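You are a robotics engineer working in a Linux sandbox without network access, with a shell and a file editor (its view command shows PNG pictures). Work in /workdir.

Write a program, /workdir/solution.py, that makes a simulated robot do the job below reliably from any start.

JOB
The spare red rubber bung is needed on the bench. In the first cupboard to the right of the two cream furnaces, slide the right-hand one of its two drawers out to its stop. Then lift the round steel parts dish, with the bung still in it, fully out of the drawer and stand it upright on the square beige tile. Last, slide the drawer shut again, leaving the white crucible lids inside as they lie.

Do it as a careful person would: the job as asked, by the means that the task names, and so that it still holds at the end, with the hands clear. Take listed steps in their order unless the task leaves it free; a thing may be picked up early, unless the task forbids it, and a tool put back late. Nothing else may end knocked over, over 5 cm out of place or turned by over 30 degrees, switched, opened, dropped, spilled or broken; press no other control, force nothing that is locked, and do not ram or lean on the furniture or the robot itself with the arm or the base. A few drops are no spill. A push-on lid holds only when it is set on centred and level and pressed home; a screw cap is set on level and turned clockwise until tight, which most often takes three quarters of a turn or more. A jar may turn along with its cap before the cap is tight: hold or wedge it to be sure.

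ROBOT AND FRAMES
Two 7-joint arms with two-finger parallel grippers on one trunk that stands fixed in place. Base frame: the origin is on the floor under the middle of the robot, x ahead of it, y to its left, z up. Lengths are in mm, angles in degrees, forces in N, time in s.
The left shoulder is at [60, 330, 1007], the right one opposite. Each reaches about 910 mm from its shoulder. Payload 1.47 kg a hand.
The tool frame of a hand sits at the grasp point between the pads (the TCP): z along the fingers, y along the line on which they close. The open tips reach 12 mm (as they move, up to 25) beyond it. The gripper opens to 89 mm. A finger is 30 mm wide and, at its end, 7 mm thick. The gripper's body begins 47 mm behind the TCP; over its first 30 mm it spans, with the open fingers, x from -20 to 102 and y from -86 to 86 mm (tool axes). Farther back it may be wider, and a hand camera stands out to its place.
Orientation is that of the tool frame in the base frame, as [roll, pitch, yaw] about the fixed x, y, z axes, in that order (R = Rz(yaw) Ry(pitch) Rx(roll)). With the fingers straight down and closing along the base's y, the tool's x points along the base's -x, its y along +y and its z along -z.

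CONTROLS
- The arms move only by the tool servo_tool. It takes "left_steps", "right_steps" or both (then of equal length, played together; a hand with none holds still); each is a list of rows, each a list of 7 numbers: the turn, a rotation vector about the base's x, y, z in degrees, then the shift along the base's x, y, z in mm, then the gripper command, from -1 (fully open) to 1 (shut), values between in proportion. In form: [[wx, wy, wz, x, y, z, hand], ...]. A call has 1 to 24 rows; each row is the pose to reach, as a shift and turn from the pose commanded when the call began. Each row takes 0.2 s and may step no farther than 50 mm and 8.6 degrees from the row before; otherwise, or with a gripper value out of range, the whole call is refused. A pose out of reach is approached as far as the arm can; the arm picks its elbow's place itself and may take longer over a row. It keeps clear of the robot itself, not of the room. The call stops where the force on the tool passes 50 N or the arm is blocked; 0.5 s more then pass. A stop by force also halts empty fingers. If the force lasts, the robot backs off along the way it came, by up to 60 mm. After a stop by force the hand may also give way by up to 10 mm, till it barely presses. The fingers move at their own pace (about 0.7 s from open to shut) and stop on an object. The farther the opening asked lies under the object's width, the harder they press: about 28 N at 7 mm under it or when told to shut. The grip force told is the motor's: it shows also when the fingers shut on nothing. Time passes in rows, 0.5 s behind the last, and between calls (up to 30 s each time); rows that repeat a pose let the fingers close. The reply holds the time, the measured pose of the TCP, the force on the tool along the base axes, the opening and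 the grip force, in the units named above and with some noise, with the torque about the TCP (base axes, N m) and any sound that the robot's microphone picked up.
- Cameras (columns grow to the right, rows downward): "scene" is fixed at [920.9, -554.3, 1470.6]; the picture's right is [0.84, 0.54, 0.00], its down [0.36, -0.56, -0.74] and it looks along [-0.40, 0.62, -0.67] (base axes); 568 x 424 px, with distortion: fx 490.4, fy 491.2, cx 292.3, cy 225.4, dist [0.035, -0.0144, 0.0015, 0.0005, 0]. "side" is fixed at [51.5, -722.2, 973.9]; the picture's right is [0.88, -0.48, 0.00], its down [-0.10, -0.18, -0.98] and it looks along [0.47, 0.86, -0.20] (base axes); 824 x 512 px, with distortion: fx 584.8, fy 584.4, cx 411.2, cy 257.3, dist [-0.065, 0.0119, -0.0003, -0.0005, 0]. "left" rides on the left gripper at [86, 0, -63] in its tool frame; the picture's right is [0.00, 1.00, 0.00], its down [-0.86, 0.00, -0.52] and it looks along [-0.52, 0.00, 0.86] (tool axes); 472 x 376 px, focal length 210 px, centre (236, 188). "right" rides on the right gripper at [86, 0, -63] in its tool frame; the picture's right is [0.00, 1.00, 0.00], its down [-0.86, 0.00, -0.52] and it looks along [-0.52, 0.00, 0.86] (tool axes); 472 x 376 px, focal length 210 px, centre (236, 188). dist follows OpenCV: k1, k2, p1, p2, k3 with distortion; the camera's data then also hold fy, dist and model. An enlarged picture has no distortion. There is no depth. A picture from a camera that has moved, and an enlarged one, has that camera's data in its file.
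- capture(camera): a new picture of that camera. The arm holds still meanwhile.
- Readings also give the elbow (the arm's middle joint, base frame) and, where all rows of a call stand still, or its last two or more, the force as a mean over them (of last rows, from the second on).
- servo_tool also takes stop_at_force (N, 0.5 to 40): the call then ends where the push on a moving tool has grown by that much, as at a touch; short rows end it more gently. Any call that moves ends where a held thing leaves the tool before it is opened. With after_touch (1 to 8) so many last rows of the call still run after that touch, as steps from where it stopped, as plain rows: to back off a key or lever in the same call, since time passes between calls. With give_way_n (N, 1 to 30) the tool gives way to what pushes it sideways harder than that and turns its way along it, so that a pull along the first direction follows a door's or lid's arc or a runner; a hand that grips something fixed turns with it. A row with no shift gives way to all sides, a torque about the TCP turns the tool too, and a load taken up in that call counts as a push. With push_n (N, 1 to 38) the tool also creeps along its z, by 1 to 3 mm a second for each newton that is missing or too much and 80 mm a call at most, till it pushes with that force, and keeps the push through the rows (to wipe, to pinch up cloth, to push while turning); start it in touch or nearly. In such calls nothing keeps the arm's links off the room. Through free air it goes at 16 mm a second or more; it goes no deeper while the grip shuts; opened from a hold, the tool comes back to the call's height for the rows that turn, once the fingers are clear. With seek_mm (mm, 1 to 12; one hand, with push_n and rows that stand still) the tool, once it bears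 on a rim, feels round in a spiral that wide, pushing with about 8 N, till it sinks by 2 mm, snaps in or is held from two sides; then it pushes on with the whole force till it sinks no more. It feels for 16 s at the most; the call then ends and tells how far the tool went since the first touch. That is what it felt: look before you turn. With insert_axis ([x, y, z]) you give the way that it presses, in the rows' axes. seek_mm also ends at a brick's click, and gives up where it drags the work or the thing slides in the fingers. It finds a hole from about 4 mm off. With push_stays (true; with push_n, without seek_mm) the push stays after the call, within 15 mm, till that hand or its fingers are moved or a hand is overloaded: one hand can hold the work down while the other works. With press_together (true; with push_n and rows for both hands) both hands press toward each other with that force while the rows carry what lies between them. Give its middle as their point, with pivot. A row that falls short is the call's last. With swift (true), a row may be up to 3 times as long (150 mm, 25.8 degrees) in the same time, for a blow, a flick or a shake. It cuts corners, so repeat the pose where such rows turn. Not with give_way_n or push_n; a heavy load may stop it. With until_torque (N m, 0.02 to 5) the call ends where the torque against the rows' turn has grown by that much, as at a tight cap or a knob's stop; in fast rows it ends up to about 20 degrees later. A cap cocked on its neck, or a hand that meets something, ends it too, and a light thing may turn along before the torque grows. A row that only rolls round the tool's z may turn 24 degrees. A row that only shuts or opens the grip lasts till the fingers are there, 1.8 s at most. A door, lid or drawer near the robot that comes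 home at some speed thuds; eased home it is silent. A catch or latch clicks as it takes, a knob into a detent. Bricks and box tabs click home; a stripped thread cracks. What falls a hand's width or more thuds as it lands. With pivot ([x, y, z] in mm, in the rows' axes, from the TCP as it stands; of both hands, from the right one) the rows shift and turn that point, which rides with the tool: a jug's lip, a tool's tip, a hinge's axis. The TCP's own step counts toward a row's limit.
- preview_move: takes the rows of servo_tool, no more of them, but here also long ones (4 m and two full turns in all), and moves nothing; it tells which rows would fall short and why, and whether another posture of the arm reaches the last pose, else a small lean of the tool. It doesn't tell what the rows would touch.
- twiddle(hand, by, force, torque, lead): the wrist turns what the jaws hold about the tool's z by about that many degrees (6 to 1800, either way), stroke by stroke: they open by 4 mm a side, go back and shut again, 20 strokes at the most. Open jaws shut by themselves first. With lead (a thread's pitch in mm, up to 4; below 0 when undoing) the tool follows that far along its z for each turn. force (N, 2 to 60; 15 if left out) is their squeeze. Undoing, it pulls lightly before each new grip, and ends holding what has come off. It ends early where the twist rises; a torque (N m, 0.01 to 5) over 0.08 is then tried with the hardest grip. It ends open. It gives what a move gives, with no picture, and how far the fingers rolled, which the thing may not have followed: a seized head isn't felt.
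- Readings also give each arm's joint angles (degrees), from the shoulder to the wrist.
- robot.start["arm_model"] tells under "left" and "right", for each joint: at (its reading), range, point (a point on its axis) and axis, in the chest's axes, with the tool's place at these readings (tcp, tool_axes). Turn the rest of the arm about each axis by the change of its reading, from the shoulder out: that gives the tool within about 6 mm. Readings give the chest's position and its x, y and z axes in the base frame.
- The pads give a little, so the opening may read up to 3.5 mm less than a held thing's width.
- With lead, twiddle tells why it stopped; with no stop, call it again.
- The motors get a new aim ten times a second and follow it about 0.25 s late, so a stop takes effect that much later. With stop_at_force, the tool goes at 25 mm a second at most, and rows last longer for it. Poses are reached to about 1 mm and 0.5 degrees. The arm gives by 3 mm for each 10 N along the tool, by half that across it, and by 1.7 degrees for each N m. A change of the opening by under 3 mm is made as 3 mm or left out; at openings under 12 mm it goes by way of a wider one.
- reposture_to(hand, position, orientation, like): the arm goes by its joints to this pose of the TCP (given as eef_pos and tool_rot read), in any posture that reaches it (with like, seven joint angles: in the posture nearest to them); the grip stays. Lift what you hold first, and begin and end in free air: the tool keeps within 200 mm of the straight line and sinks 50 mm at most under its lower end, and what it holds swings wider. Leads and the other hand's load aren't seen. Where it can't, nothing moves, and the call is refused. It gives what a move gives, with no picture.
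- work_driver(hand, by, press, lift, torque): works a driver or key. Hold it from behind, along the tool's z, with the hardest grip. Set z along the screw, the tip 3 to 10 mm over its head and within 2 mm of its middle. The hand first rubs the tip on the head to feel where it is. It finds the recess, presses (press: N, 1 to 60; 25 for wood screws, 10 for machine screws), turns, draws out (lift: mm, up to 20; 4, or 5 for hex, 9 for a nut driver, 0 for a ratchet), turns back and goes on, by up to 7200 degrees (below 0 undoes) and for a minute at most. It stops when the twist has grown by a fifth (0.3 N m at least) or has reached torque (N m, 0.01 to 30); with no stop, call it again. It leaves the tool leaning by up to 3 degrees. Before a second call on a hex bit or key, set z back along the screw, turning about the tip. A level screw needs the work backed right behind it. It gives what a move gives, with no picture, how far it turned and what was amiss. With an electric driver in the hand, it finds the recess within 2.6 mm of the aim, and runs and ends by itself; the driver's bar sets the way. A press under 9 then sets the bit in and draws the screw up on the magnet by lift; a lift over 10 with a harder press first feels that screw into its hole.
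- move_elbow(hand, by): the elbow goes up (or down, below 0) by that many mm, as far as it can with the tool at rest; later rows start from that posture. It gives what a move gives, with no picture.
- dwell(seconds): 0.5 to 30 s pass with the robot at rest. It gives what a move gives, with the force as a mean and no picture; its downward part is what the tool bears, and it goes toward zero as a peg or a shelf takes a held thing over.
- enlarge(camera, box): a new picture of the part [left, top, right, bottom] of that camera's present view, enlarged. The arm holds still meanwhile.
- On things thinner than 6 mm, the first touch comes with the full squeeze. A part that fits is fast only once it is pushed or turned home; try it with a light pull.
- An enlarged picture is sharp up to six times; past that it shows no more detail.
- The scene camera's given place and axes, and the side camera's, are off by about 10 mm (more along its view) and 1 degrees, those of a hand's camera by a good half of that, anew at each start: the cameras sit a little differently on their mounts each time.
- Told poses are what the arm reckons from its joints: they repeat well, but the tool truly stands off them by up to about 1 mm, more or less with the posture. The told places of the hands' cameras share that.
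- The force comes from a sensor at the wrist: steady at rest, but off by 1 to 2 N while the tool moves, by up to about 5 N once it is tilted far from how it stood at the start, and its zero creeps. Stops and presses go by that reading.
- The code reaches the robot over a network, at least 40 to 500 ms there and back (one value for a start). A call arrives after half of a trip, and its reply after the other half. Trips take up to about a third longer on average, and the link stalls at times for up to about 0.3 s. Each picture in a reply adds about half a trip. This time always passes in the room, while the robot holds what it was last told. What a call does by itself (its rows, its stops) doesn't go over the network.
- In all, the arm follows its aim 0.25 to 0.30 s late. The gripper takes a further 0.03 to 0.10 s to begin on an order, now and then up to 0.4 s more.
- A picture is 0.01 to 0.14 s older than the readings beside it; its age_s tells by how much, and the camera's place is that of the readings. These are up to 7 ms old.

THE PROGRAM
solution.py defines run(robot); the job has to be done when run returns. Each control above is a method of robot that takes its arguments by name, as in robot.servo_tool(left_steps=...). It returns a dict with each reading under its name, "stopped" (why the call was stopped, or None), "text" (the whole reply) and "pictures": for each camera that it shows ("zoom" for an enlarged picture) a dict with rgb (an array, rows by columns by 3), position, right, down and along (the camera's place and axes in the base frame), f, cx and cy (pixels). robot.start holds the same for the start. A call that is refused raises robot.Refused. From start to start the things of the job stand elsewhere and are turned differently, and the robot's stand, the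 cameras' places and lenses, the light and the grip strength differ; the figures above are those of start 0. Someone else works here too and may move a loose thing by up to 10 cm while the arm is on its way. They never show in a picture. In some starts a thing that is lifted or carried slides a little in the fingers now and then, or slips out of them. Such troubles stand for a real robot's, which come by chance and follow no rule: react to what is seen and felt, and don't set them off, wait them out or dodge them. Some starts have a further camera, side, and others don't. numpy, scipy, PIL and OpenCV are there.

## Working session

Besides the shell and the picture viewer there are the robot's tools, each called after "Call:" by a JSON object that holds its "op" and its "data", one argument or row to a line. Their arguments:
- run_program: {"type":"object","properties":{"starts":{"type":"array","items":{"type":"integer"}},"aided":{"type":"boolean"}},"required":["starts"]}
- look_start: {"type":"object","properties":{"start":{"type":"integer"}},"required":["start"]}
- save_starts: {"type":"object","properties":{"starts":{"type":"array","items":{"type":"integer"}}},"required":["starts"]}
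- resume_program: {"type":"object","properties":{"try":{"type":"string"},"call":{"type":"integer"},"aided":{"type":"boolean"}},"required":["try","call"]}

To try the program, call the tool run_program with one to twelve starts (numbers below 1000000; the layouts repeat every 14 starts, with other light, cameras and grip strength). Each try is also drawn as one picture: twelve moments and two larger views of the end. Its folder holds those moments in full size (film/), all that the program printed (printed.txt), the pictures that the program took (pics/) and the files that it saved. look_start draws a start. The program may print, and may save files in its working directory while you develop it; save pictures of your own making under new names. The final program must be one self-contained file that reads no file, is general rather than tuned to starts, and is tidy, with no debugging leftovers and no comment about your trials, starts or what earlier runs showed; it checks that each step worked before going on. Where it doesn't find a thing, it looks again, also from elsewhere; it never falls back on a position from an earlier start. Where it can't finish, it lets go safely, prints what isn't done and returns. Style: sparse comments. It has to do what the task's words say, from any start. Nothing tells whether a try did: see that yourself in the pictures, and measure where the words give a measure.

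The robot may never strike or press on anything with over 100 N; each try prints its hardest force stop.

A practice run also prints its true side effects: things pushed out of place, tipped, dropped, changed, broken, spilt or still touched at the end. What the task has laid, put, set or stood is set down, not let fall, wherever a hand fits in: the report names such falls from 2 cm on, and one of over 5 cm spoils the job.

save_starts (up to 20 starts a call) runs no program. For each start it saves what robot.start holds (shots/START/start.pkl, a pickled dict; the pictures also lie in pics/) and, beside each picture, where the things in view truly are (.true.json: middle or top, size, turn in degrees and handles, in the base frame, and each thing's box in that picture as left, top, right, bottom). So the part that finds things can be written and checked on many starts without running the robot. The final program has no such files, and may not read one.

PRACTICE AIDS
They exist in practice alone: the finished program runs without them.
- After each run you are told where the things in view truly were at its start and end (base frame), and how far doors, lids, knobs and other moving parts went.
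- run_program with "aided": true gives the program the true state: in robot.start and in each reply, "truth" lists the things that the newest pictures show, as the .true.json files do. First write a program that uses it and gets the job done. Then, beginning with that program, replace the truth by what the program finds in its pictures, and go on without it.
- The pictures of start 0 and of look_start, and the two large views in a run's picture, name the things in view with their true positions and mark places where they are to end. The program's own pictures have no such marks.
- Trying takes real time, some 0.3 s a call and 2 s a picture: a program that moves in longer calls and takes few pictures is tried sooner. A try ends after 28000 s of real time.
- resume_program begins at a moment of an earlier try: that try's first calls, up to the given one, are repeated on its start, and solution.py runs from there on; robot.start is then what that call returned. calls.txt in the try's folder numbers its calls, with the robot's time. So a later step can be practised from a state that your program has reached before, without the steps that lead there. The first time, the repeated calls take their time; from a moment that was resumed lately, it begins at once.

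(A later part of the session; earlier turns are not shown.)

```bash
cd /workdir && ls src && cut -c1-190 runs/008_start3/debug.txt
```

```text
a_head.py
b_plan.py
c_vision.py
d_motion.py
e_job.py
y_aided.py
z_log.py
    SEE find_bench Frame([468.9 477.2] 45.5)
  PLAN left view_from 72 -> 20 gap 92 margin 31 q [ 18. -52.   4. 150. -31.  92. -72.] 
  3.8 l 13  [365.6, 467.2, 1086.1] F [-0.1, 0.2, -0.2] w 88.8 0.1 q [-26 -28   2 124   1  84  55]   
  9.2 l 22  [280.8, 381.4, 1039.6] F [-2.0, 0.5, 0.5] w 88.8 0.1 q [ 19 -52   3 150 -31  92 -72]   
  PIC 0 ['view_from', 'views_of_bench', '<genexpr>'] lens [-5.2  4.7 11.3] 0.67 [('tile', [614.0, 768.0, 794.0], 0)]
    SEE find_furnace 598.79
  PLAN left view_from 72 -> 66 gap 78 margin 28 q [  31.  -87.  -12.  147.  -38.  108. -121.] 
  12.6 l 6  [208.5, 453.4, 1099.9] F [-1.3, 0.6, 0.3] w 88.8 0.1 q [  31  -87  -12  147  -38  108 -121]   
  PIC 1 ['view_from', 'views_of_bench', 'survey'] lens [-5.2  4.7 11.3] 0.67 [('tile', [614.0, 768.0, 794.0], 0)]
    SEE find_handles ([474.1 484.6 598. ], [195.  761.3 598. ])
    SEE find_drawer Frame([474.1 484.6] 45.3)
    SEE find_tile Frame([607.6 755.8] 70.0)
  PLAN right park 126 -> 73 gap 199 margin 38 q [   5.  -30.  -15.  129.   -8.   81. -112.] 
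  18.5 r 13  [378.3, -415.6, 1059.8] F [0.8, 0.0, -0.3] w 88.8 0.1 q [   5  -30  -15  129   -8   81 -112]   
  PLAN left plan 120 -> 19 gap 29 margin 21 q [  66.   48.  -34.  146.  -63.   22. -114.] 
  22.2 l 12  [418.8, 384.7, 900.3] F [-2.5, 1.2, 0.8] w 42.5 0.0 q [  63  -19  -45  151  -69   71 -154]   
  25.0 l 8  [453.6, 420.7, 657.2] F [-3.0, 1.1, 0.6] w 42.5 0.1 q [  51   51  -44  136  -76   16 -122]   
  PIC 2 ['views_of_handle', 'first_found', 'locate_handle'] lens [-5.2  4.7 11.3] 0.67 [('tile', [614.0, 768.0, 794.0], 0)]
    SEE find_handles ([471.3 492.9 598. ])
  27.1 l 2  [461.6, 460.9, 628.0] F [-2.5, 1.3, 0.9] w 42.5 0.0 q [  47   61  -46  130  -84    9 -113]   
  29.8 l 9 {'stop': 6} [470.2, 492.4, 598.2] F [-3.6, -0.2, 0.5] w 42.0 0.1 q [  43   71  -47  122  -92    4 -103]   
  31.5 l 1  [471.3, 492.6, 598.7] F [-1.8, -1.3, 2.0] w 21.5 27.4 q [  43   70  -47  122  -91    4 -104]   
  35.5 l 15  [452.3, 473.3, 598.6] F [1.6, 2.2, 0.9] w 21.5 26.7 q [  47   69  -46  126  -92    6 -101]   
  39.2 l 14 {'give': 8} [358.3, 379.4, 598.8] F [0.5, 3.4, 1.6] w 21.5 26.6 q [  60   58  -35  141  -78   17 -101]   
  41.1 l 1  [357.8, 379.2, 598.7] F [-4.1, 0.2, -0.2] w 42.0 0.0 q [  60   58  -35  141  -79   16 -101]   
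  42.7 l 3  [344.8, 342.0, 631.6] F [-2.7, 1.2, 0.3] w 42.0 0.0 q [  62   47  -32  146  -69   25 -109]   
  PLAN left plan 180 -> 5 gap 48 margin 20 q [ 87.  -2. -61. 161.  -4.  20. -15.] 
  46.5 l 13  [345.2, 341.1, 780.0] F [-2.7, 1.2, 0.5] w 42.0 0.2 q [ 85   3 -58 160 -65  51 -32]   
  49.7 l 11  [480.6, 330.9, 779.8] F [-0.1, 0.4, -0.1] w 48.0 0.1 q [ 45  15 -43 138  20  32 -59]   
  51.1 l 2  [479.7, 331.0, 712.5] F [-0.5, -0.5, 0.1] w 48.0 0.1 q [ 36  27 -32 137  36  24 -71]   
  53.5 l 7 {'stop': 6} [480.2, 330.9, 678.2] F [-0.1, 0.3, -0.3] w 48.0 0.0 q [ 31  33 -25 135  42  20 -76]   
  55.1 l 1  [478.4, 329.6, 678.3] F [-2.4, -3.3, 2.5] w 16.0 27.0 q [ 30  33 -25 135  42  20 -76]   
  59.9 l 19 {'give': 8} [353.1, 204.1, 678.4] F [1.7, 3.9, -0.1] w 16.0 26.7 q [ 48  22 -14 154  50   6 -60]   
  63.4 l 13 {'stop': 12} [334.7, 185.5, 678.3] F [0.6, 4.4, 0.3] w 16.0 27.3 q [ 51  22 -12 155  51   6 -56]   
  65.4 l 12 {'stop': 12} [333.8, 184.9, 678.3] F [-0.5, 0.7, -0.3] w 16.0 26.9 q [ 51  22 -12 155  51   5 -56] the force on the tool changed   
  67.0 l 1  [334.4, 183.7, 678.2] F [-0.3, 0.2, -0.3] w 47.5 0.0 q [ 51  22 -12 155  51   6 -55]   
  68.8 l 4  [333.7, 183.9, 758.3] F [-0.1, 0.5, 0.1] w 48.0 0.1 q [ 78  -2 -51 162  -4  20 -13]   
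  PLAN left view_from 108 -> 77 gap 98 margin 25 q [ 45. -18. -58. 153. -25.  40.   8.] 
  70.3 l 2  [334.5, 184.3, 799.9] F [0.2, 0.5, -0.7] w 47.5 0.2 q [ 73 -16 -49 160 -22  32   0]   
  72.8 l 7  [394.2, 390.4, 828.5] F [0.5, -0.1, -0.2] w 88.8 0.1 q [ 48 -20 -60 153 -27  40  10]   
  PIC 3 ['view_from', 'views_down_on', 'search_dish'] lens [-5.2  4.7 11.3] 0.67 [('dish', [403.0, 297.0, 554.0], 0), ('tile', [614.0, 768.0, 794.0], 0), ('bung', [403.0, 296.0, 554.0], 0)]
    SEE fit_rim [404.6 299.7 537. ]
    SEE find_dish ([404.6 299.7 537. ], [405.6 300.1 537. ])
  PLAN left dish_routes 324 -> 44 gap 47 margin 28 q [  67.  -59.  -73.  149.  -49.   62. -139.] 0
  PLAN left plan 273 -> 169 gap 30 margin 28 q [-14.  47. -26.  77.   8.  54. -28.] 0
  78.4 l 13  [394.8, 389.6, 859.5] F [-0.3, 0.2, -0.1] w 88.8 0.0 q [ 28 -19 -39 152 -17  45 103]   
  80.8 l 7  [428.0, 340.0, 860.1] F [0.2, 0.1, -0.5] w 19.5 0.1 q [ 29  -5 -35 140   9  53 138]   
  83.4 l 8  [428.2, 339.6, 605.8] F [0.6, -0.4, -0.7] w 19.5 0.0 q [ 15  42 -14 132  60  25  95]   
  PIC 4 ['take_dish', 'bring_dish', 'move_dish'] lens [-5.2  4.7 11.3] 0.67 [('dish', [403.0, 297.0, 554.0], 0), ('tile', [614.0, 768.0, 794.0], 0), ('bung', [403.0, 296.0, 554.0], 0)]
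    SEE fit_rim [401.6 296.5 537. ]
  85.4 l 1  [424.4, 337.8, 606.9] F [0.5, 0.3, -0.5] w 19.5 0.1 q [ 15  42 -14 132  60  24  95]   
  88.2 l 9 {'stop': 4} [421.7, 330.3, 573.1] F [0.3, 0.0, -0.7] w 19.5 0.0 q [ 12  48 -10 129  66  21  91]   
  89.8 l 1  [421.6, 329.3, 573.9] F [-0.4, -0.4, 4.7] w 6.5 26.6 q [ 12  48 -10 129  65  22  91]   
  91.3 l 3  [421.0, 330.7, 592.5] F [0.5, 0.3, -1.3] w 6.0 25.8 q [ 14  44 -12 132  63  22  93]   
  94.3 l 10  [421.2, 329.3, 870.9] F [0.3, -0.2, -1.2] w 6.0 26.1 q [ 31  -8 -36 141   8  54 140]   
  99.2 l 19  [613.3, 716.6, 870.8] F [-0.8, 0.3, -0.7] w 4.8 25.5 q [-16  44 -23  75   5  58 -26]   
  PIC 5 ['aim_at_tile', 'bring_dish', 'move_dish'] lens [-5.2  4.7 11.3] 0.67 [('dish', [607.0, 754.0, 843.0], 5), ('tile', [614.0, 768.0, 794.0], 0), ('bung', [607.0, 755.0, 843.0], 5)]
    SEE find_tile Frame([614.3 768.3] 70.0)
  PLAN left aim_at_tile 8 -> 8 gap 60 margin 47 q [-18.  50. -22.  71.   6.  56. -27.] 
  101.5 l 1  [619.8, 730.0, 871.5] F [-1.1, 0.4, -0.1] w 4.8 25.3 q [-18  47 -23  69   6  61 -27]   
  105.1 l 13 {'stop': 3} [620.3, 730.1, 846.6] F [-1.3, 0.0, 1.6] w 4.8 25.1 q [-18  49 -22  70   6  58 -27]   
  106.8 l 12 {'stop': 3} [620.2, 729.3, 845.1] F [-1.1, 0.1, 1.7] w 4.8 25.4 q [-18  49 -22  71   6  57 -26] the force on the tool changed   
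  108.8 l 12 {'stop': 5} [620.5, 730.4, 844.8] F [-0.9, 0.5, 1.9] w 4.8 25.3 q [-18  49 -22  71   6  57 -27] the force on the tool changed   
  110.8 l 12 {'stop': 8} [620.4, 729.9, 844.2] F [-0.3, 1.0, 1.8] w 4.8 25.9 q [-17  49 -22  72   5  56 -26] the force on the tool changed   
  112.2 l 1  [620.2, 729.3, 843.3] F [-1.0, 0.7, 0.2] w 20.0 0.0 q [-18  49 -22  71   6  57 -26]   
  114.2 l 5  [621.0, 722.2, 876.4] F [-0.9, 0.4, -0.5] w 20.0 0.1 q [-17  46 -23  70   5  61 -26]   
  115.6 l 2  [620.4, 721.9, 915.9] F [-0.7, 0.4, -0.7] w 20.0 0.0 q [-17  44 -23  67   4  66 -26]   
  PLAN left view_from 108 -> 17 gap 133 margin 44 q [ -17.   26.   -7.   82.  -12.   67. -110.] 
  119.3 l 13  [614.7, 619.3, 990.2] F [-1.0, 1.0, -0.2] w 88.8 0.0 q [ -18   26   -6   81  -12   68 -110]   
  PIC 6 ['view_from', 'views_down_on', 'search_dish'] lens [-5.2  4.7 11.3] 0.67 [('dish', [614.0, 767.0, 817.0], 0), ('tile', [614.0, 768.0, 794.0], 0), ('bung', [614.0, 768.0, 817.0], 0)]
    SEE find_tile Frame([614.6 763.8] 68.0)
    SEE fit_rim [615.4 763.8 800. ]
    SEE find_dish ([615.4 763.8 800. ], [615.4 761.8 800. ])
  PLAN left plan 180 -> 9 gap 48 margin 20 q [-22.  15.  21. 139. -12.  27. -36.] 
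  124.8 l 16  [336.5, 184.8, 780.2] F [-0.6, 0.7, -0.6] w 48.0 0.1 q [ 10  -7  19 161   4  25 -19]   
  126.2 l 2  [337.3, 185.1, 712.9] F [0.3, 0.5, -0.1] w 48.0 0.0 q [ 10  11  14 160 -15  10  -7]   
  128.6 l 7 {'stop': 6} [335.5, 186.7, 678.2] F [-0.5, 0.4, -0.3] w 48.0 0.0 q [ 19  20   3 158 -22   2   0]   
  130.1 l 1  [334.8, 185.6, 678.5] F [-2.1, -1.3, 2.0] w 16.0 26.6 q [ 19  20   3 158 -22   2  -1]   
  135.3 l 21 {'give': 8} [478.3, 329.5, 678.6] F [-2.1, -3.3, 1.2] w 16.0 26.5 q [-14  29  11 137 -20  15 -30]   
  137.1 l 1  [478.8, 330.0, 678.6] F [-0.2, 0.5, -0.4] w 48.0 0.1 q [-14  29  11 137 -20  15 -30]   
  139.1 l 4  [479.2, 331.3, 758.1] F [0.2, 0.5, -0.4] w 48.0 0.0 q [-21  15  20 140 -11  26 -37]   
  PLAN left plan 120 -> 33 gap 23 margin 41 q [  7.  53.  -0. 114. -71.  60.  43.] 
  142.9 l 13  [479.9, 331.5, 800.4] F [0.0, 0.5, -0.6] w 48.0 0.1 q [ -8   7   8 139  -2  33  56]   
  146.4 l 13  [329.1, 267.5, 799.5] F [-3.1, 1.2, -0.2] w 42.0 0.1 q [ 19  19  22 137 -41  81  44]   
  148.6 l 5  [364.6, 303.3, 646.5] F [-3.1, 0.7, -0.1] w 42.0 0.1 q [ 18  47  13 126 -57  69  56]   
  PIC 7 ['views_of_handle', 'first_found', 'locate_handle'] lens [-5.2  4.7 11.3] 0.67 [('tile', [614.0, 768.0, 794.0], 0)]
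    SEE find_handles ()
  PLAN left views_of_handle 1 -> 1 gap 71 margin 55 q [ 18.  47.  13. 126. -57.  69.  56.] 
  150.6 l 2  [367.4, 268.9, 668.8] F [-2.7, 1.1, 0.1] w 42.0 0.1 q [ 20  45  16 124 -53  73  54]   
  PIC 8 ['views_of_handle', 'first_found', 'locate_handle'] lens [-5.2  4.7 11.3] 0.67 [('tile', [614.0, 768.0, 794.0], 0)]
    SEE find_handles ([362.8 383.7 598. ])
  152.9 l 3  [366.6, 346.2, 621.9] F [-2.6, 0.7, 0.3] w 42.0 0.0 q [ 15  50   9 127 -64  65  58]   
  155.7 l 9 {'stop': 6} [362.3, 381.9, 598.3] F [-4.7, -1.4, 1.7] w 42.0 0.0 q [ 14  54   5 127 -70  61  60]   
  157.3 l 1  [362.6, 383.7, 597.9] F [-2.8, 0.2, 0.2] w 21.5 26.8 q [ 14  54   5 128 -70  60  60]   
  161.1 l 14 {'give': 8} [457.5, 478.7, 597.6] F [-4.8, -2.3, 2.2] w 21.5 26.5 q [  6  57  -3 115 -75  56  47]   
  165.0 l 24 {'stop': 12} [472.3, 493.4, 597.8] F [-2.2, 0.3, 0.0] w 21.5 26.9 q [  4  58  -4 112 -76  55  45] the force on the tool changed   
  166.4 l 1  [471.4, 493.4, 598.0] F [-3.8, -0.2, -0.3] w 42.0 0.0 q [  4  58  -4 113 -76  55  45]   
  168.4 l 5  [477.8, 418.2, 647.1] F [-2.5, 1.3, 0.1] w 42.0 0.1 q [ 10  50   1 115 -67  63  42]   
  PIC 9 ['views_of_handle', 'first_found', 'locate_handle'] lens [-5.2  4.7 11.3] 0.67 [('tile', [614.0, 768.0, 794.0], 0)]
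    SEE find_handles ()
  PLAN left views_of_handle 1 -> 1 gap 63 margin 66 q [ 10.  50.   1. 115. -67.  63.  42.] 
  170.5 l 2  [481.3, 385.4, 668.8] F [-2.8, 0.8, 0.1] w 42.0 0.1 q [ 12  47   4 115 -63  66  40]   
  PIC 10 ['views_of_handle', 'first_found', 'locate_handle'] lens [-5.2  4.7 11.3] 0.67 [('tile', [614.0, 768.0, 794.0], 0)]
    SEE find_handles ([472.5 494.4 598. ])
The dish stands on the tile with the bung in it, and the drawer is shut.
```

View /workdir/runs/008_start3/film.png

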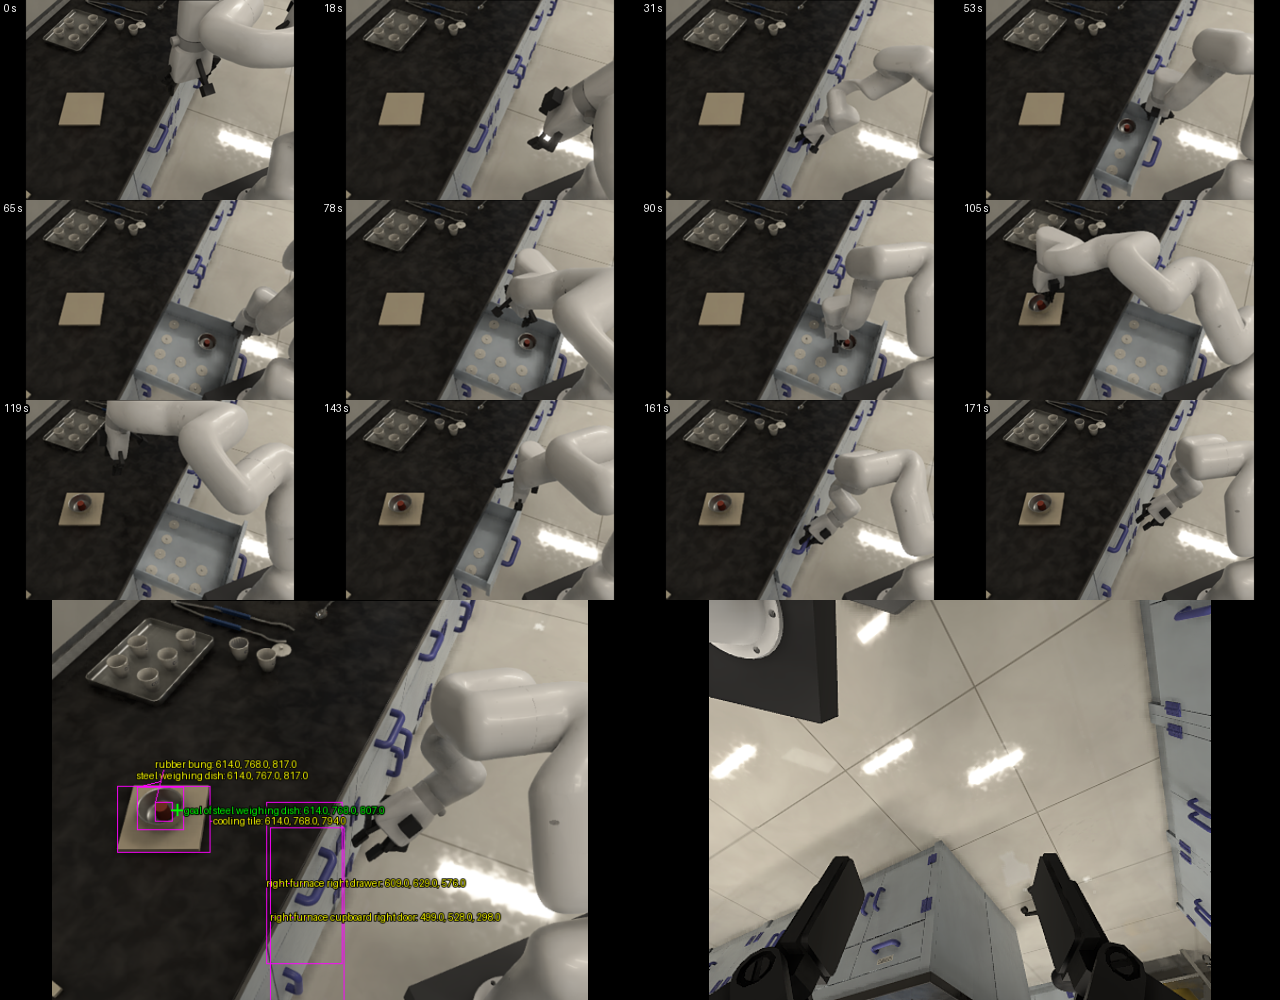

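```bash
cd /workdir && cat build.sh && cat src/a_head.py src/b_plan.py
```

```text
#!/bin/bash
cd /workdir
cat src/a_head.py src/b_plan.py src/c_vision.py src/d_motion.py src/e_job.py > solution.py
if [ "$1" = dev ]; then cat src/z_log.py >> solution.py; fi
python3 -c "import ast;ast.parse(open('solution.py').read())"; wc -l solution.py
"""Open the drawer, stand the dish with the bung on the tile, shut the drawer.

Lengths are in mm and angles in degrees. The bench frame has its origin under the
handle of the shut drawer and faces into the bench.
"""
import contextlib
import itertools

import cv2
import numpy as np
from scipy import ndimage
from scipy.optimize import least_squares
from scipy.spatial.transform import Rotation

HANDS = ("left", "right")
UP = np.array([0.0, 0.0, 1.0])
FULL_OPENING = 89.0
LENS = np.array([86.0, 0.0, -63.0])
LENS_AXES = np.array([[0.0, 1.0, 0.0], [-0.857, 0.0, -0.515], [-0.515, 0.0, 0.857]])

# Sizes of the furniture and of the things.
BENCH_Z, SLAB_Z, EDGE_N, FURNACE_Z = 788.0, 750.0, 15.0, 878.0
BAR_Z, BAR_RADIUS, BAR_HALF, BEND = 598.0, 10.5, 64.0, 18.0
FRONT_N, FRONT_THICK, FRONT_TOP, FRONT_HALF = 42.0, 18.0, 676.0, 197.0
FLOOR_Z, WALL_TOP, INNER_HALF, TRAVEL = 537.0, 646.0, 174.0, 360.0
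TILE_SIDE, TILE_Z = 150.0, 800.0
DISH_RADIUS, DISH_HEIGHT, DISH_SLOPE = 42.0, 34.0, 13.0
BUNG_TOP = 30.0
PAIR_SPACING = 397.0  # between the handles of one cupboard; it is wider from cupboard to cupboard

# The robot's plate keeps a hand from following the handle all the way, so beyond
# this much the drawer is slid by the top edge of its front.
HANDOVER = 160.0
CARRY_Z = TILE_Z + 35


class Failure(Exception):
    pass


def other_hand(hand):
    return HANDS[hand == "left"]


def unit(v):
    v = np.asarray(v, float)
    return v / np.linalg.norm(v)


def turn(axis, degrees):
    return Rotation.from_rotvec(unit(axis) * degrees, degrees=True).as_matrix()


def heading(degrees):
    return turn(UP, degrees)[:, 0]


def azimuth(v):
    return np.degrees(np.arctan2(v[1], v[0]))


def tool_axes(z, y):
    return np.column_stack([np.cross(y, z), y, z])


def gaze(bearing, tilt=0.0):
    """The tool's axes when its camera faces a bearing and the fingers rise toward it by tilt."""
    side = heading(bearing + 90)
    return turn(side, -tilt) @ tool_axes(-UP, side)


def level(point, z):
    return np.array([point[0], point[1], z])


def apart(a, b):
    return float(np.hypot(a[0] - b[0], a[1] - b[1]))


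def fingertip(width):
    """How far the fingers reach beyond the TCP at this opening."""
    return 25 - 13 * (width / FULL_OPENING) ** 2.5


def first_found(candidates, what):
    for candidate in candidates:
        if candidate is not None:
            return candidate
    raise Failure(f"{what} wasn't found")


class Frame:
    """A level frame: n along its facing, t to the left of that, z the height over the floor."""

    def __init__(self, origin, facing):
        self.origin = level(origin, 0.0)
        self.facing = facing
        self.axes = turn(UP, facing)
        self.n, self.t = self.axes[:, 0], self.axes[:, 1]

    def at(self, n, t, z):
        return self.origin + np.stack(np.broadcast_arrays(n, t, z), -1) @ self.axes.T

    def local(self, points):
        return (points - self.origin) @ self.axes


# ---------------------------------------------------------------- arm model

HAND_BALLS = np.array([  # x, y, z, radius in the tool frame; the first two follow the fingers
    [0, 22, -45, 22], [0, -22, -45, 22], [0, 32, -70, 26], [0, -32, -70, 26],
    [0, 22, -112, 38], [0, -22, -112, 38], [0, 0, -160, 42], [0, 0, -205, 42], [0, 0, -247, 46],
    [86, 0, -63, 24], [58, 0, -105, 16], [-55, 0, -105, 36]], float)
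ARM_RADII = [85, 95, 70, 62, 55, 58, 52]
ROBOT_BOXES = np.array([
    [[-130, -460, 680], [160, 460, 740]], [[-120, -30, 740], [-70, 30, 1800]],
    [[-90, -90, 0], [90, 90, 680]], [[0, 270, 740], [120, 390, 1010]],
    [[0, -390, 740], [120, -270, 1010]]], float)


def box_distance(points, boxes):
    lo, hi = boxes[:, 0], boxes[:, 1]
    d = np.maximum(lo - points[..., None, :], points[..., None, :] - hi)
    return (np.linalg.norm(np.maximum(d, 0), axis=-1) + np.minimum(d.max(-1), 0)).min(-1)


class Chain:
    """Kinematics of one arm, for many postures at once."""

    def __init__(self, start, hand):
        model = start["arm_model"][hand]
        chest, axes = np.array(start["chest position"]), np.array(start["chest axes"])
        self.at, self.range = np.array(model["at"]), np.array(model["range"])
        self.points = chest + np.array(model["point"]) @ axes
        self.axes = np.array([unit(a) for a in np.array(model["axis"]) @ axes])
        self.tcp = chest + np.array(model["tcp"]) @ axes
        self.tool = Rotation.from_matrix((np.array(model["tool_axes"]) @ axes).T).as_matrix()
        self.shoulder = self.points[0]

    def forward(self, q):
        rot, shift = np.tile(np.eye(3), (len(q), 1, 1)), np.zeros((len(q), 3))
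        points, axes = [], []
        for j in range(7):
            points.append(rot @ self.points[j] + shift)
            axes.append(rot @ self.axes[j])
            angle = np.radians(q[:, j] - self.at[j])
            rot = rot @ Rotation.from_rotvec(np.outer(angle, self.axes[j])).as_matrix()
            shift = points[-1] - rot @ self.points[j]
        return rot @ self.tcp + shift, rot @ self.tool, np.stack(points, 1), np.stack(axes, 1)

    def step(self, q, position, rot):
        """The least joint motion toward a pose, which is how the servo moves."""
        tcp, tool, points, axes = self.forward(q)
        twist = Rotation.from_matrix(rot @ tool.transpose(0, 2, 1)).as_rotvec()
        error = np.hstack([(position - tcp) / 1000, twist])
        jac = np.concatenate([np.cross(axes, tcp[:, None] - points) / 1000, axes], 2)
        gram = jac.transpose(0, 2, 1) @ jac + 1e-4 * np.eye(6)
        move = (jac @ np.linalg.solve(gram, error[..., None]))[..., 0]
        return q + np.clip(np.degrees(move), -30, 30)

    def balls(self, q, opening):
        """Centres and radii of balls that cover the arm and the hand."""
        tcp, tool, points, axes = self.forward(q)
        shoulder, elbow, wrist = points[:, 0], points[:, 3], points[:, 4]
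        knee = wrist + axes[:, 4] * np.sum((elbow - wrist) * axes[:, 4], 1, keepdims=True)
        arm = [(shoulder + elbow) / 2, elbow, knee, (2 * knee + wrist) / 3,
               (knee + 2 * wrist) / 3, wrist, (wrist + points[:, 6]) / 2]
        local = HAND_BALLS[:, :3].copy()
        local[:2, 1] += [opening / 2, -opening / 2]
        hand = tcp[:, None] + local @ tool.transpose(0, 2, 1)
        return np.concatenate([np.stack(arm, 1), hand], 1), np.r_[ARM_RADII, HAND_BALLS[:, 3]]


class Room:
    """What the arms have to keep clear of."""

    def __init__(self, bench, furnace_t):
        self.bench, self.furnace_t = bench, furnace_t

    def boxes(self, out):
        far, front, back = 3000.0, FRONT_N - out, FRONT_N + FRONT_THICK - out
        return np.array([
            [[FRONT_N, -far, 0], [far, far, SLAB_Z]],
            [[EDGE_N, -far, SLAB_Z], [far, far, BENCH_Z + 12]],
            [[-BAR_RADIUS, 300, 0], [far, far, BAR_Z + BAR_RADIUS]],
            [[-BAR_RADIUS, -far, 0], [far, -300, BAR_Z + BAR_RADIUS]],
            [[95, self.furnace_t - 10, 0], [far, far, 1600]],
            [[20, self.furnace_t + 20, 0], [far, far, 1200]],
            [[260, -far, 0], [far, -260, 880]],
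            [[690, -far, 0], [far, far, far]],
            [[front, -FRONT_HALF, 515], [back, FRONT_HALF, FRONT_TOP]],
            [[front, -INNER_HALF, 515], [far, INNER_HALF, FLOOR_Z + 13]],
            [[front, INNER_HALF, 515], [far, INNER_HALF + 10, WALL_TOP]],
            [[front, -INNER_HALF - 10, 515], [far, -INNER_HALF, WALL_TOP]],
            [[front, -INNER_HALF, 515], [back + 10, INNER_HALF, WALL_TOP]]])

    def clearance(self, centres, radii, out, other):
        room = box_distance(self.bench.local(centres), self.boxes(out)) - radii
        body = box_distance(centres[:, 2:], ROBOT_BOXES) - radii[2:]
        gaps = np.linalg.norm(centres[:, :, None] - other[0], axis=-1) - other[1]
        arms = gaps.min(-1) - radii - 10
        room[:, len(ARM_RADII):] += 10
        return np.minimum(room.min(1), np.minimum(body.min(1), arms.min(1)))


class Route:
    """A candidate list of poses (position, rotation) with a cost and what it stands for."""

    def __init__(self, poses, cost=0.0, **details):
        self.poses, self.cost = poses, cost
        self.__dict__.update(details)


def rehearse(chain, q0, routes, room, other, opening, outs):
    """The cost of each route (infinite if it fails) when followed from the posture q0.

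    outs tells how far the drawer is out at the start and at each pose.
    """
    count = len(routes)
    q, alive = np.tile(q0, (count, 1)), np.arange(count)
    gap, margin, jerk, effort = (np.full(count, v) for v in (1e3, 1e3, 0.0, 0.0))
    least_gap = min(10.0, room.clearance(*chain.balls(q[:1], opening), outs[0], other)[0] - 3)
    first_margin = np.minimum(q0 - chain.range[:, 0], chain.range[:, 1] - q0)
    credit = np.maximum(0, 25 - first_margin)
    for leg in range(len(routes[0].poses)):
        p1 = np.array([routes[i].poses[leg][0] for i in alive])
        r1 = np.array([routes[i].poses[leg][1] for i in alive])
        qa = q[alive]
        p0, r0 = chain.forward(qa)[:2]
        twist = Rotation.from_matrix(r1 @ r0.transpose(0, 2, 1)).as_rotvec()
        steps = int(max(np.linalg.norm(p1 - p0, axis=1).max() / 35,
                        np.degrees(np.linalg.norm(twist, axis=1).max()) / 10)) + 1
        for part in np.arange(1, steps + 1) / steps:
            p = p0 + (p1 - p0) * part
            r = Rotation.from_rotvec(twist * part).as_matrix() @ r0
            before, qa = qa, chain.step(chain.step(qa, p, r), p, r)
            out = outs[leg] + (outs[leg + 1] - outs[leg]) * part
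            centres, radii = chain.balls(qa, opening)
            gap[alive] = np.minimum(gap[alive], room.clearance(centres, radii, out, other))
            to_limit = np.minimum(qa - chain.range[:, 0], chain.range[:, 1] - qa)
            to_limit[:, 3] = np.minimum(to_limit[:, 3], qa[:, 3] - 22)  # the stretched elbow
            margin[alive] = np.minimum(margin[alive], (to_limit + credit * (leg < 2)).min(1))
            jerk[alive] = np.maximum(jerk[alive], np.abs(qa - before).max(1))
            effort[alive] += np.linalg.norm(qa - before, axis=1)
        q[alive] = qa
        reached = np.linalg.norm(chain.forward(qa)[0] - p1, axis=1) < 2
        alive = alive[reached & (gap[alive] > least_gap) & (margin[alive] > 10) & (jerk[alive] < 30)]
        if not len(alive):
            break
    cost = np.full(count, np.inf)
    twisted = np.maximum(0, np.abs(q[:, [2, 4]]) - [60, 70]).sum(1)
    total = (np.maximum(0, 45 - gap) ** 2 / 30 + np.maximum(0, 30 - margin) ** 2 / 12 + twisted / 2
             + np.maximum(0, jerk - 14) + effort / 60 + [r.cost for r in routes])
    cost[alive] = total[alive]
    for i in alive:
        routes[i].gap, routes[i].margin, routes[i].q = gap[i], margin[i], q[i]
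    return cost
```

```bash
cd /workdir && cat src/c_vision.py
```

```text
# ---------------------------------------------------------------- seeing

CLEAR_RIM, CLEAR_TILE, CLEAR_FINGERS = 0.45, 0.42, 0.5


def project(view, points):
    d = np.asarray(points, float) - view["position"]
    depth = np.maximum(d @ view["along"], 1e-3)
    return np.stack([view["cx"] + view["f"] * (d @ view["right"]) / depth,
                     view["cy"] + view["f"] * (d @ view["down"]) / depth], -1)


def rays(view, pixels):
    xy = (np.asarray(pixels, float) - [view["cx"], view["cy"]]) / view["f"]
    d = xy[..., :1] * view["right"] + xy[..., 1:] * view["down"] + view["along"]
    return d / np.linalg.norm(d, axis=-1, keepdims=True)


def on_level(view, pixels, z):
    d = rays(view, pixels)
    return view["position"] + d * (z - view["position"][2]) / np.minimum(d[..., 2:], -1e-3)


def sample(view, image, points):
    """The image's values where these points are seen; NaN outside the picture."""
    uv = project(view, points)
    return ndimage.map_coordinates(image, [uv[..., 1], uv[..., 0]], order=1, cval=np.nan)


def log_colours(view, blur=0.7):
    return np.log(cv2.GaussianBlur(view["rgb"].astype(np.float32), (0, 0), blur) + 8)


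def brightness(view, blur=0.7):
    return log_colours(view, blur).mean(-1)


def blobs(mask, least):
    count, labels, stats, _ = cv2.connectedComponentsWithStats(mask.astype(np.uint8))
    order = 1 + np.argsort(-stats[1:, cv2.CC_STAT_AREA])
    return [labels == k for k in order if stats[k, cv2.CC_STAT_AREA] >= least]


def pixels_of(mask):
    return np.argwhere(mask)[:, ::-1].astype(float)


def outline(mask):
    """The points between the pixels of a mask and their neighbours outside it."""
    mask = ndimage.binary_fill_holes(mask)
    return np.vstack([pixels_of(mask[:, 1:] != mask[:, :-1]) + [0.5, 0],
                      pixels_of(mask[1:] != mask[:-1]) + [0, 0.5]])


def find_bench(views):
    """The bench, from the line where its dark slab hides the bright fronts and floor."""
    facings, offsets = np.arange(-100, 101, 1.5), np.arange(150, 1000, 6.0)
    along = np.arange(-900, 901, 15.0)
    score = np.zeros((len(facings), len(offsets)))
    for view in views:
        light = brightness(view, 1.2)
        light = np.minimum(light, np.percentile(light, 60))
        for k, facing in enumerate(facings):
            points = (offsets[:, None, None] * heading(facing) + along[:, None] * heading(facing + 90))
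            seen = sample(view, light, points + SLAB_Z * UP)
            before = ndimage.minimum_filter1d(np.nan_to_num(seen, nan=0), 3, 0, origin=1)
            behind = ndimage.maximum_filter1d(np.nan_to_num(seen, nan=9), 8, 0, origin=-4)
            score[k, 1:-1] += np.clip(before[:-2] - behind[2:], 0, 0.5).sum(1)
    k, j = np.unravel_index(score.argmax(), score.shape)
    if score[k, j] < 5:
        return None
    return Frame((offsets[j] - EDGE_N) * heading(facings[k]), facings[k])


def purple_mask(view):
    colours = log_colours(view)
    purple = colours[..., 2] - colours[..., 1]
    light = colours.mean(-1)
    return purple - np.median(purple[light > np.median(light)]) > 0.24


def handle_curve():
    """Points on the centre line of a handle, in its own bench frame."""
    angle = np.radians(np.arange(0, 91, 10))
    half = np.vstack([np.linspace([0, 1.5], [0, BAR_HALF - BEND - 3], 14),
                      np.column_stack([BEND - BEND * np.cos(angle), BAR_HALF - BEND + BEND * np.sin(angle)]),
                      np.linspace([BEND + 3, BAR_HALF], [FRONT_N - 4, BAR_HALF], 5)])
    return np.column_stack([np.vstack([half, half * [1, -1]]), np.full(2 * len(half), BAR_Z)])


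def fit_handle(view, blob, guess):
    """The middle of the handle whose outline the blob has, and how far the two differ (mm)."""
    curve, sight = handle_curve(), rays(view, outline(blob))

    def misfit(x):
        d = Frame(x, guess.facing).at(*curve.T) - view["position"]
        return np.sqrt(np.maximum((d * d).sum(1) - (sight @ d.T) ** 2, 0)).min(1) - BAR_RADIUS

    fit = least_squares(misfit, guess.origin[:2], loss="soft_l1", f_scale=1.0)
    return level(fit.x, BAR_Z), np.percentile(np.abs(fit.fun), 70)


def find_handles(view, bench):
    """The middles of the drawer handles that show whole."""
    found = []
    for blob in blobs(purple_mask(view), 60):
        points = bench.local(on_level(view, pixels_of(blob), BAR_Z))
        lo, hi = points.min(0), points.max(0)
        if 130 < hi[1] - lo[1] < 230 and hi[0] - lo[0] < 110 and -TRAVEL - 60 < lo[0] < 40:
            guess = Frame(bench.at(lo[0] + BAR_RADIUS, (lo[1] + hi[1]) / 2, 0), bench.facing)
            middle, misfit = fit_handle(view, blob, guess)
            if misfit < 4:
                found.append(middle)
    return found


def find_drawer(view, bench, furnace_t):
    """The bench frame at the right-hand drawer of the first cupboard right of the furnaces."""
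    handles = [h for h in find_handles(view, bench) if abs(bench.local(h)[0]) < 45]
    for left, right in itertools.permutations(handles, 2):
        from_furnace = furnace_t - bench.local((left + right) / 2)[1]
        if abs((left - right) @ bench.t - PAIR_SPACING) < 40 and 0 < from_furnace < 2 * PAIR_SPACING:
            return Frame(right, azimuth(2 * unit(left - right) + bench.t) - 90)
    return None


def finger_edges(width):
    """Points along the outline of both fingertips as the hand's camera sees it (tool frame)."""
    tip = fingertip(width)
    corners = np.array([[15, 7, -16], [15, 7, 0], [15, 2, 0], [14, 0, -0.5], [-14, 0, -0.5], [-14, 0, -30]])
    pieces = [np.linspace(corners[k], corners[k + 1], 14)[1:-1] for k in (0, 1, 3, 4)]
    right = np.array(pieces) + [0, width / 2, tip]
    return np.concatenate([right, right[:, ::-1] * [1, -1, 1]])


def find_lens_shift(view, width):
    """How far a hand's camera sits off its told place (tool frame), from the fingertips."""
    light = brightness(view)
    own = dict(view, position=LENS, right=LENS_AXES[0], down=LENS_AXES[1], along=LENS_AXES[2])
    edges = finger_edges(width)
    run = np.gradient(project(own, edges), axis=1)
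    outward = (run[..., ::-1] * [-1, 1] / np.linalg.norm(run, axis=-1, keepdims=True)).reshape(-1, 2)
    toward = unit(edges[[1, 5]].mean((0, 1)) - LENS)
    axes = np.array([LENS_AXES[0], np.cross(toward, LENS_AXES[0]), toward])
    best = np.zeros(3)
    for span, step, reach in (((14, 14, 30), (1, 1, 3), 1.8), ((1.5, 1.5, 5), (0.15, 0.15, 0.4), 1.0)):
        grid = np.stack(np.meshgrid(*(np.arange(-a, a + 0.01, b) for a, b in zip(span, step))), -1)
        shifts = best + grid.reshape(-1, 3) @ axes
        uv = project(own, edges.reshape(-1, 3) - shifts[:, None])
        outer, inner = (ndimage.map_coordinates(light, (uv + k * outward).T[::-1], order=1) for k in (reach, -reach))
        contrast = np.tanh((outer - inner) / 0.8)
        best = shifts[contrast.mean(0).argmax()]
    return best, contrast.mean(0).max()


def grid(*spans):
    """Every combination of values from -reach to reach, for each (reach, step)."""
    axes = [np.arange(-reach, reach + 1e-6, step) for reach, step in spans]
    return np.stack(np.meshgrid(*axes), -1).reshape(-1, len(spans))


def find_bung(view):
    """The pixels of the bung's lit face, or None."""
    colours = log_colours(view, 1.0)
    hue = colours[..., 0] - colours[..., 1]
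    hue -= np.median(hue)
    red = np.where(hue > 0.35, hue * np.exp(colours[..., 0]), 0)
    peak = ndimage.minimum_filter(red, 4).max()
    found = blobs(red > 0.7 * peak, 25) if peak > 15 else []
    return pixels_of(found[0]) if found else None


def fit_rim(view, near, reach):
    """The foot of the upright dish within reach of a point, by its bright rim, or None."""
    light = brightness(view, 0.6)
    spokes = np.array([heading(a) for a in range(0, 360, 6)])
    centre = near + (DISH_HEIGHT - 1) * UP
    for span in ((reach, 1.0), (1, 0.2)):
        centres = centre + np.pad(grid(span, span), ((0, 0), (0, 1)))
        inner, rim, outer = (sample(view, light, centres[:, None] + (DISH_RADIUS + d) * spokes)
                             for d in (-5, -1.7, 1.8))
        score = np.nan_to_num(0.7 * np.tanh((rim - inner) / 0.2) + 0.3 * np.tanh((rim - outer) / 0.2)).mean(1)
        centre = centres[score.argmax()]
    return level(centre, near[2]) if score.max() > CLEAR_RIM else None


def find_dish(view, surface):
    """The feet of the upright dish and of the bung in it; surface gives the height under a point."""
    pixels = find_bung(view)
    for z in (TILE_Z, BENCH_Z, FLOOR_Z):
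        if pixels is not None and z < view["position"][2] - 80:
            bung = level(on_level(view, pixels, z + BUNG_TOP).mean(0), z)
            dish = fit_rim(view, bung, 25) if surface(bung) == z else None
            if dish is not None:
                return dish, bung
    return None


def find_tile(view, bench, near, reach):
    """The frame of the tile within reach of a point, by the straight edges of a pale square."""
    step = 2.0
    half = int(TILE_SIDE / 2 / step)
    span = np.arange(-reach - TILE_SIDE, reach + TILE_SIDE, step)
    light = brightness(view)
    best = None, CLEAR_TILE
    for yaw in np.arange(0, 90, 2.0):
        frame = Frame(near, yaw)
        points = frame.at(span[:, None], span, TILE_Z)
        plan = sample(view, light, points)
        plan[bench.local(points)[..., 0] < EDGE_N + 5] = np.nan
        score = 0
        for axis in (0, 1):
            rise = np.roll(plan, -2, axis) - np.roll(plan, 2, axis)
            skew = np.abs(np.roll(plan, -2, 1 - axis) - np.roll(plan, 2, 1 - axis))
            for sign in (1, -1):
                edge = np.tanh(np.fmax(sign * rise - 2 * skew - 0.05, 0) / 0.3)
                score = score + np.roll(ndimage.uniform_filter1d(edge, 2 * half, 1 - axis), sign * half, axis) / 4
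        score[np.hypot(span[:, None], span) > reach] = 0
        peak = np.unravel_index(score.argmax(), score.shape)
        if score[peak] > best[1]:
            best = Frame(points[peak], yaw), score[peak]
    return best[0]


def find_furnace(view, bench):
    """The t of the furnaces' right side: a long pale wall over the dark gap between its feet."""
    t = bench.local(view["position"])[1] + np.arange(0, 1200, 5.0)
    seen = sample(view, brightness(view), bench.at(np.arange(230, 480, 10.0)[:, None], t, FURNACE_Z))
    profile = np.median(seen, 0)
    step = np.nan_to_num([profile[k + 2:k + 40].min() - profile[k - 8:k - 1].max() for k in range(8, len(t) - 40)])
    return t[8 + step.argmax()] if step.max() > 0.25 else None
```

```bash
cd /workdir && cat src/d_motion.py src/z_log.py
```

```text
# ---------------------------------------------------------------- moving

class Arms:
    """The robot's controls, with moves rehearsed on the arm model first."""

    def __init__(self, robot):
        self.robot, self.state = robot, robot.start
        self.chains = {h: Chain(robot.start, h) for h in HANDS}
        self.opening = {h: FULL_OPENING for h in HANDS}
        self.lens = {h: (np.zeros(3), 0.0) for h in HANDS}
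        self.room = None
        self.out = 0.0

    def reading(self, hand, name):
        return np.array(self.state[f"{hand}_{name}"], float)

    def pose(self, hand):
        rot = Rotation.from_euler("xyz", self.reading(hand, "tool_rot"), degrees=True)
        return self.reading(hand, "eef_pos"), rot.as_matrix()

    def width(self, hand):
        return float(self.reading(hand, "width"))

    def send(self, hand, motions, **options):
        grip = 1 - 2 * self.opening[hand] / FULL_OPENING
        rows = [[*map(float, m), grip] for m in motions]
        self.state = self.robot.servo_tool(**{f"{hand}_steps": rows}, **options)
        return not self.state["stopped"]

    def set_opening(self, hand, opening):
        self.opening[hand] = float(opening)
        self.send(hand, [np.zeros(6)])
        return self.width(hand)

    def shift(self, hand, offset, pace, twist=np.zeros(3), **options):
        """Moves from the commanded pose, pace mm a row at most; False if it was stopped."""
        size = max(np.linalg.norm(offset) / pace, np.linalg.norm(twist) / min(8.0, pace / 4))
        rows = max(1, int(np.ceil(size)))
        stride = np.r_[twist, offset] / rows
        calls = -(-rows // 24)
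        for part in np.array_split(np.arange(rows), calls):
            if not self.send(hand, np.outer(np.arange(1, len(part) + 1), stride), **options):
                return False
        return True

    def move(self, hand, pose, pace=35, **options):
        """Goes straight to a pose; False if it was stopped or fell short."""
        for tolerance in (1.0, 2.5):
            position, rot = self.pose(hand)
            offset = pose[0] - position
            twist = Rotation.from_matrix(pose[1] @ rot.T).as_rotvec(degrees=True)
            if np.linalg.norm(offset) < tolerance and np.linalg.norm(twist) < tolerance / 2:
                return True
            if not self.shift(hand, offset, pace, twist, **options):
                return False
        return np.linalg.norm(pose[0] - self.pose(hand)[0]) < 5

    def follow(self, hand, poses, pace=35):
        for pose in poses:
            if not self.move(hand, pose, pace):
                raise Failure(f"the {hand} arm was held up on its way")

    def transits(self, hand, pose, heights):
        """Ways to get above a pose: up while the tool spins, then across."""
        position, rot = self.pose(hand)
        for z, spin in itertools.product(heights, (0, 100, -100)):
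            yield [(level(position, max(position[2], z)), rot @ turn(UP, spin)),
                   (level(pose[0], max(pose[0][2], z)), pose[1])]

    def ranked(self, hand, routes, opening, outs=None):
        """The routes that can be followed from the present posture, the best first."""
        if not routes:
            return []
        idle = other_hand(hand)
        centres, radii = self.chains[idle].balls(self.reading(idle, "joint angles")[None], FULL_OPENING)
        outs = outs or [self.out] * (len(routes[0].poses) + 1)
        cost = rehearse(self.chains[hand], self.reading(hand, "joint angles"), routes,
                        self.room, (centres[0], radii), opening, outs)
        return [routes[i] for i in np.argsort(cost) if np.isfinite(cost[i])]

    def picture(self, hand):
        """A picture from a hand's camera, whose place is corrected once the fingertips show well."""
        self.state = {**self.state, **self.robot.capture(camera=hand)}
        view = dict(self.state["pictures"][hand])
        shift, clearness = self.lens[hand]
        if clearness < CLEAR_FINGERS + 0.1 and self.opening[hand] > 15:
            found = find_lens_shift(view, self.width(hand))
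            if found[1] > max(clearness, CLEAR_FINGERS):
                self.lens[hand] = shift, clearness = found
        view["position"] = view["position"] + self.pose(hand)[1] @ shift
        return view

    def view_from(self, hand, stands):
        """A picture from the best of these (cost, pose), or None if none can be reached."""
        routes = [Route(way, cost) for cost, pose in stands for way in self.transits(hand, pose, (800,))]
        for route in self.ranked(hand, routes, FULL_OPENING)[:1]:
            self.follow(hand, route.poses[:1])
            self.opening[hand] = FULL_OPENING
            self.follow(hand, route.poses[1:])
            return self.picture(hand)
        return None


# ======== development logging
import pickle as _pickle, inspect as _inspect
np.set_printoptions(precision=1, suppress=True, linewidth=200)
_LOG = []
import builtins as _b
_DBG = open('debug.txt', 'w')
def _dbg(*a):
    _b.print(*a, file=_DBG, flush=True)
def print(*a):
    _b.print(*a); _dbg(*a)
_send, _picture, _ranked = Arms.send, Arms.picture, Arms.ranked
def _send2(self, hand, motions, **o):
    ok = _send(self, hand, motions, **o); s = self.state
    extra = s['text'].split('chest axes')[1].split('\n', 1)[1:] if 'chest axes' in s['text'] else ''
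    _dbg(' ', s['t'], hand[0], len(motions), {k[:4]: round(v) for k, v in o.items()} or '', s[hand + '_eef_pos'], 'F', s[hand + '_wrist_force'], 'w', s[hand + '_width'], s[hand + '_grasp_force'],
          'q', np.round(s[hand + '_joint angles']).astype(int), (s['stopped'] or '').split('): ')[-1][:30], [k + ':' + str(v) for k, v in s.items() if 'sound' in k or 'heard' in k] or '', [e for e in ''.join(extra).split('\n') if e and not e.startswith('stopped')] or '')
    return ok
def _picture2(self, hand):
    v = _picture(self, hand); r = self.state
    _LOG.append(dict(view=dict(r['pictures'][hand]), v=v, hand=hand, pose=self.pose(hand), width=self.width(hand), truth=r.get('truth'), t=r.get('t'), out=self.out,
                     who=[f.function for f in _inspect.stack(0)[1:4]], lens=self.lens[hand],
                     bench=None if self.room is None else (self.room.bench.origin, self.room.bench.facing)))
    _dbg('  PIC', len(_LOG) - 1, _LOG[-1]['who'], 'lens', self.lens[hand][0], '%.2f' % self.lens[hand][1], [(x['name'][-4:], x['centre'], x['tilt']) for x in (r.get('truth') or []) if x['name'][-4:] in ('dish', 'bung', 'tile')] or '')
    return v
def _ranked2(self, hand, routes, opening, outs=None):
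    f = _ranked(self, hand, routes, opening, outs)
    _dbg('  PLAN', hand, _inspect.stack(0)[1].function, len(routes), '->', len(f), ('gap %.0f margin %.0f q %s %s' % (f[0].gap, f[0].margin, np.round(f[0].q), getattr(getattr(f[0], 'pinch', ''), 'lean', ''))) if f else '')
    return f
Arms.send, Arms.picture, Arms.ranked = _send2, _picture2, _ranked2
def _show(x):
    if isinstance(x, Frame): return 'Frame(%s %.1f)' % (x.origin[:2], x.facing)
    if isinstance(x, (tuple, list)): return '(' + ', '.join(_show(y) for y in x) + ')'
    if isinstance(x, (float, np.floating)): return '%.2f' % x
    return str(x)
def _traced(f):
    def g(*a, **k):
        r = f(*a, **k); _dbg('    SEE', f.__name__, _show(r)); return r
    return g
for _n in ('find_bench', 'find_furnace', 'find_drawer', 'find_handles', 'find_tile', 'find_dish', 'fit_rim'):
    globals()[_n] = _traced(globals()[_n])
_run = run
def run(robot):
    try:
        _run(robot)
    finally:
        _pickle.dump(dict(log=_LOG, start=robot.start), open('log.pkl', 'wb'))
```

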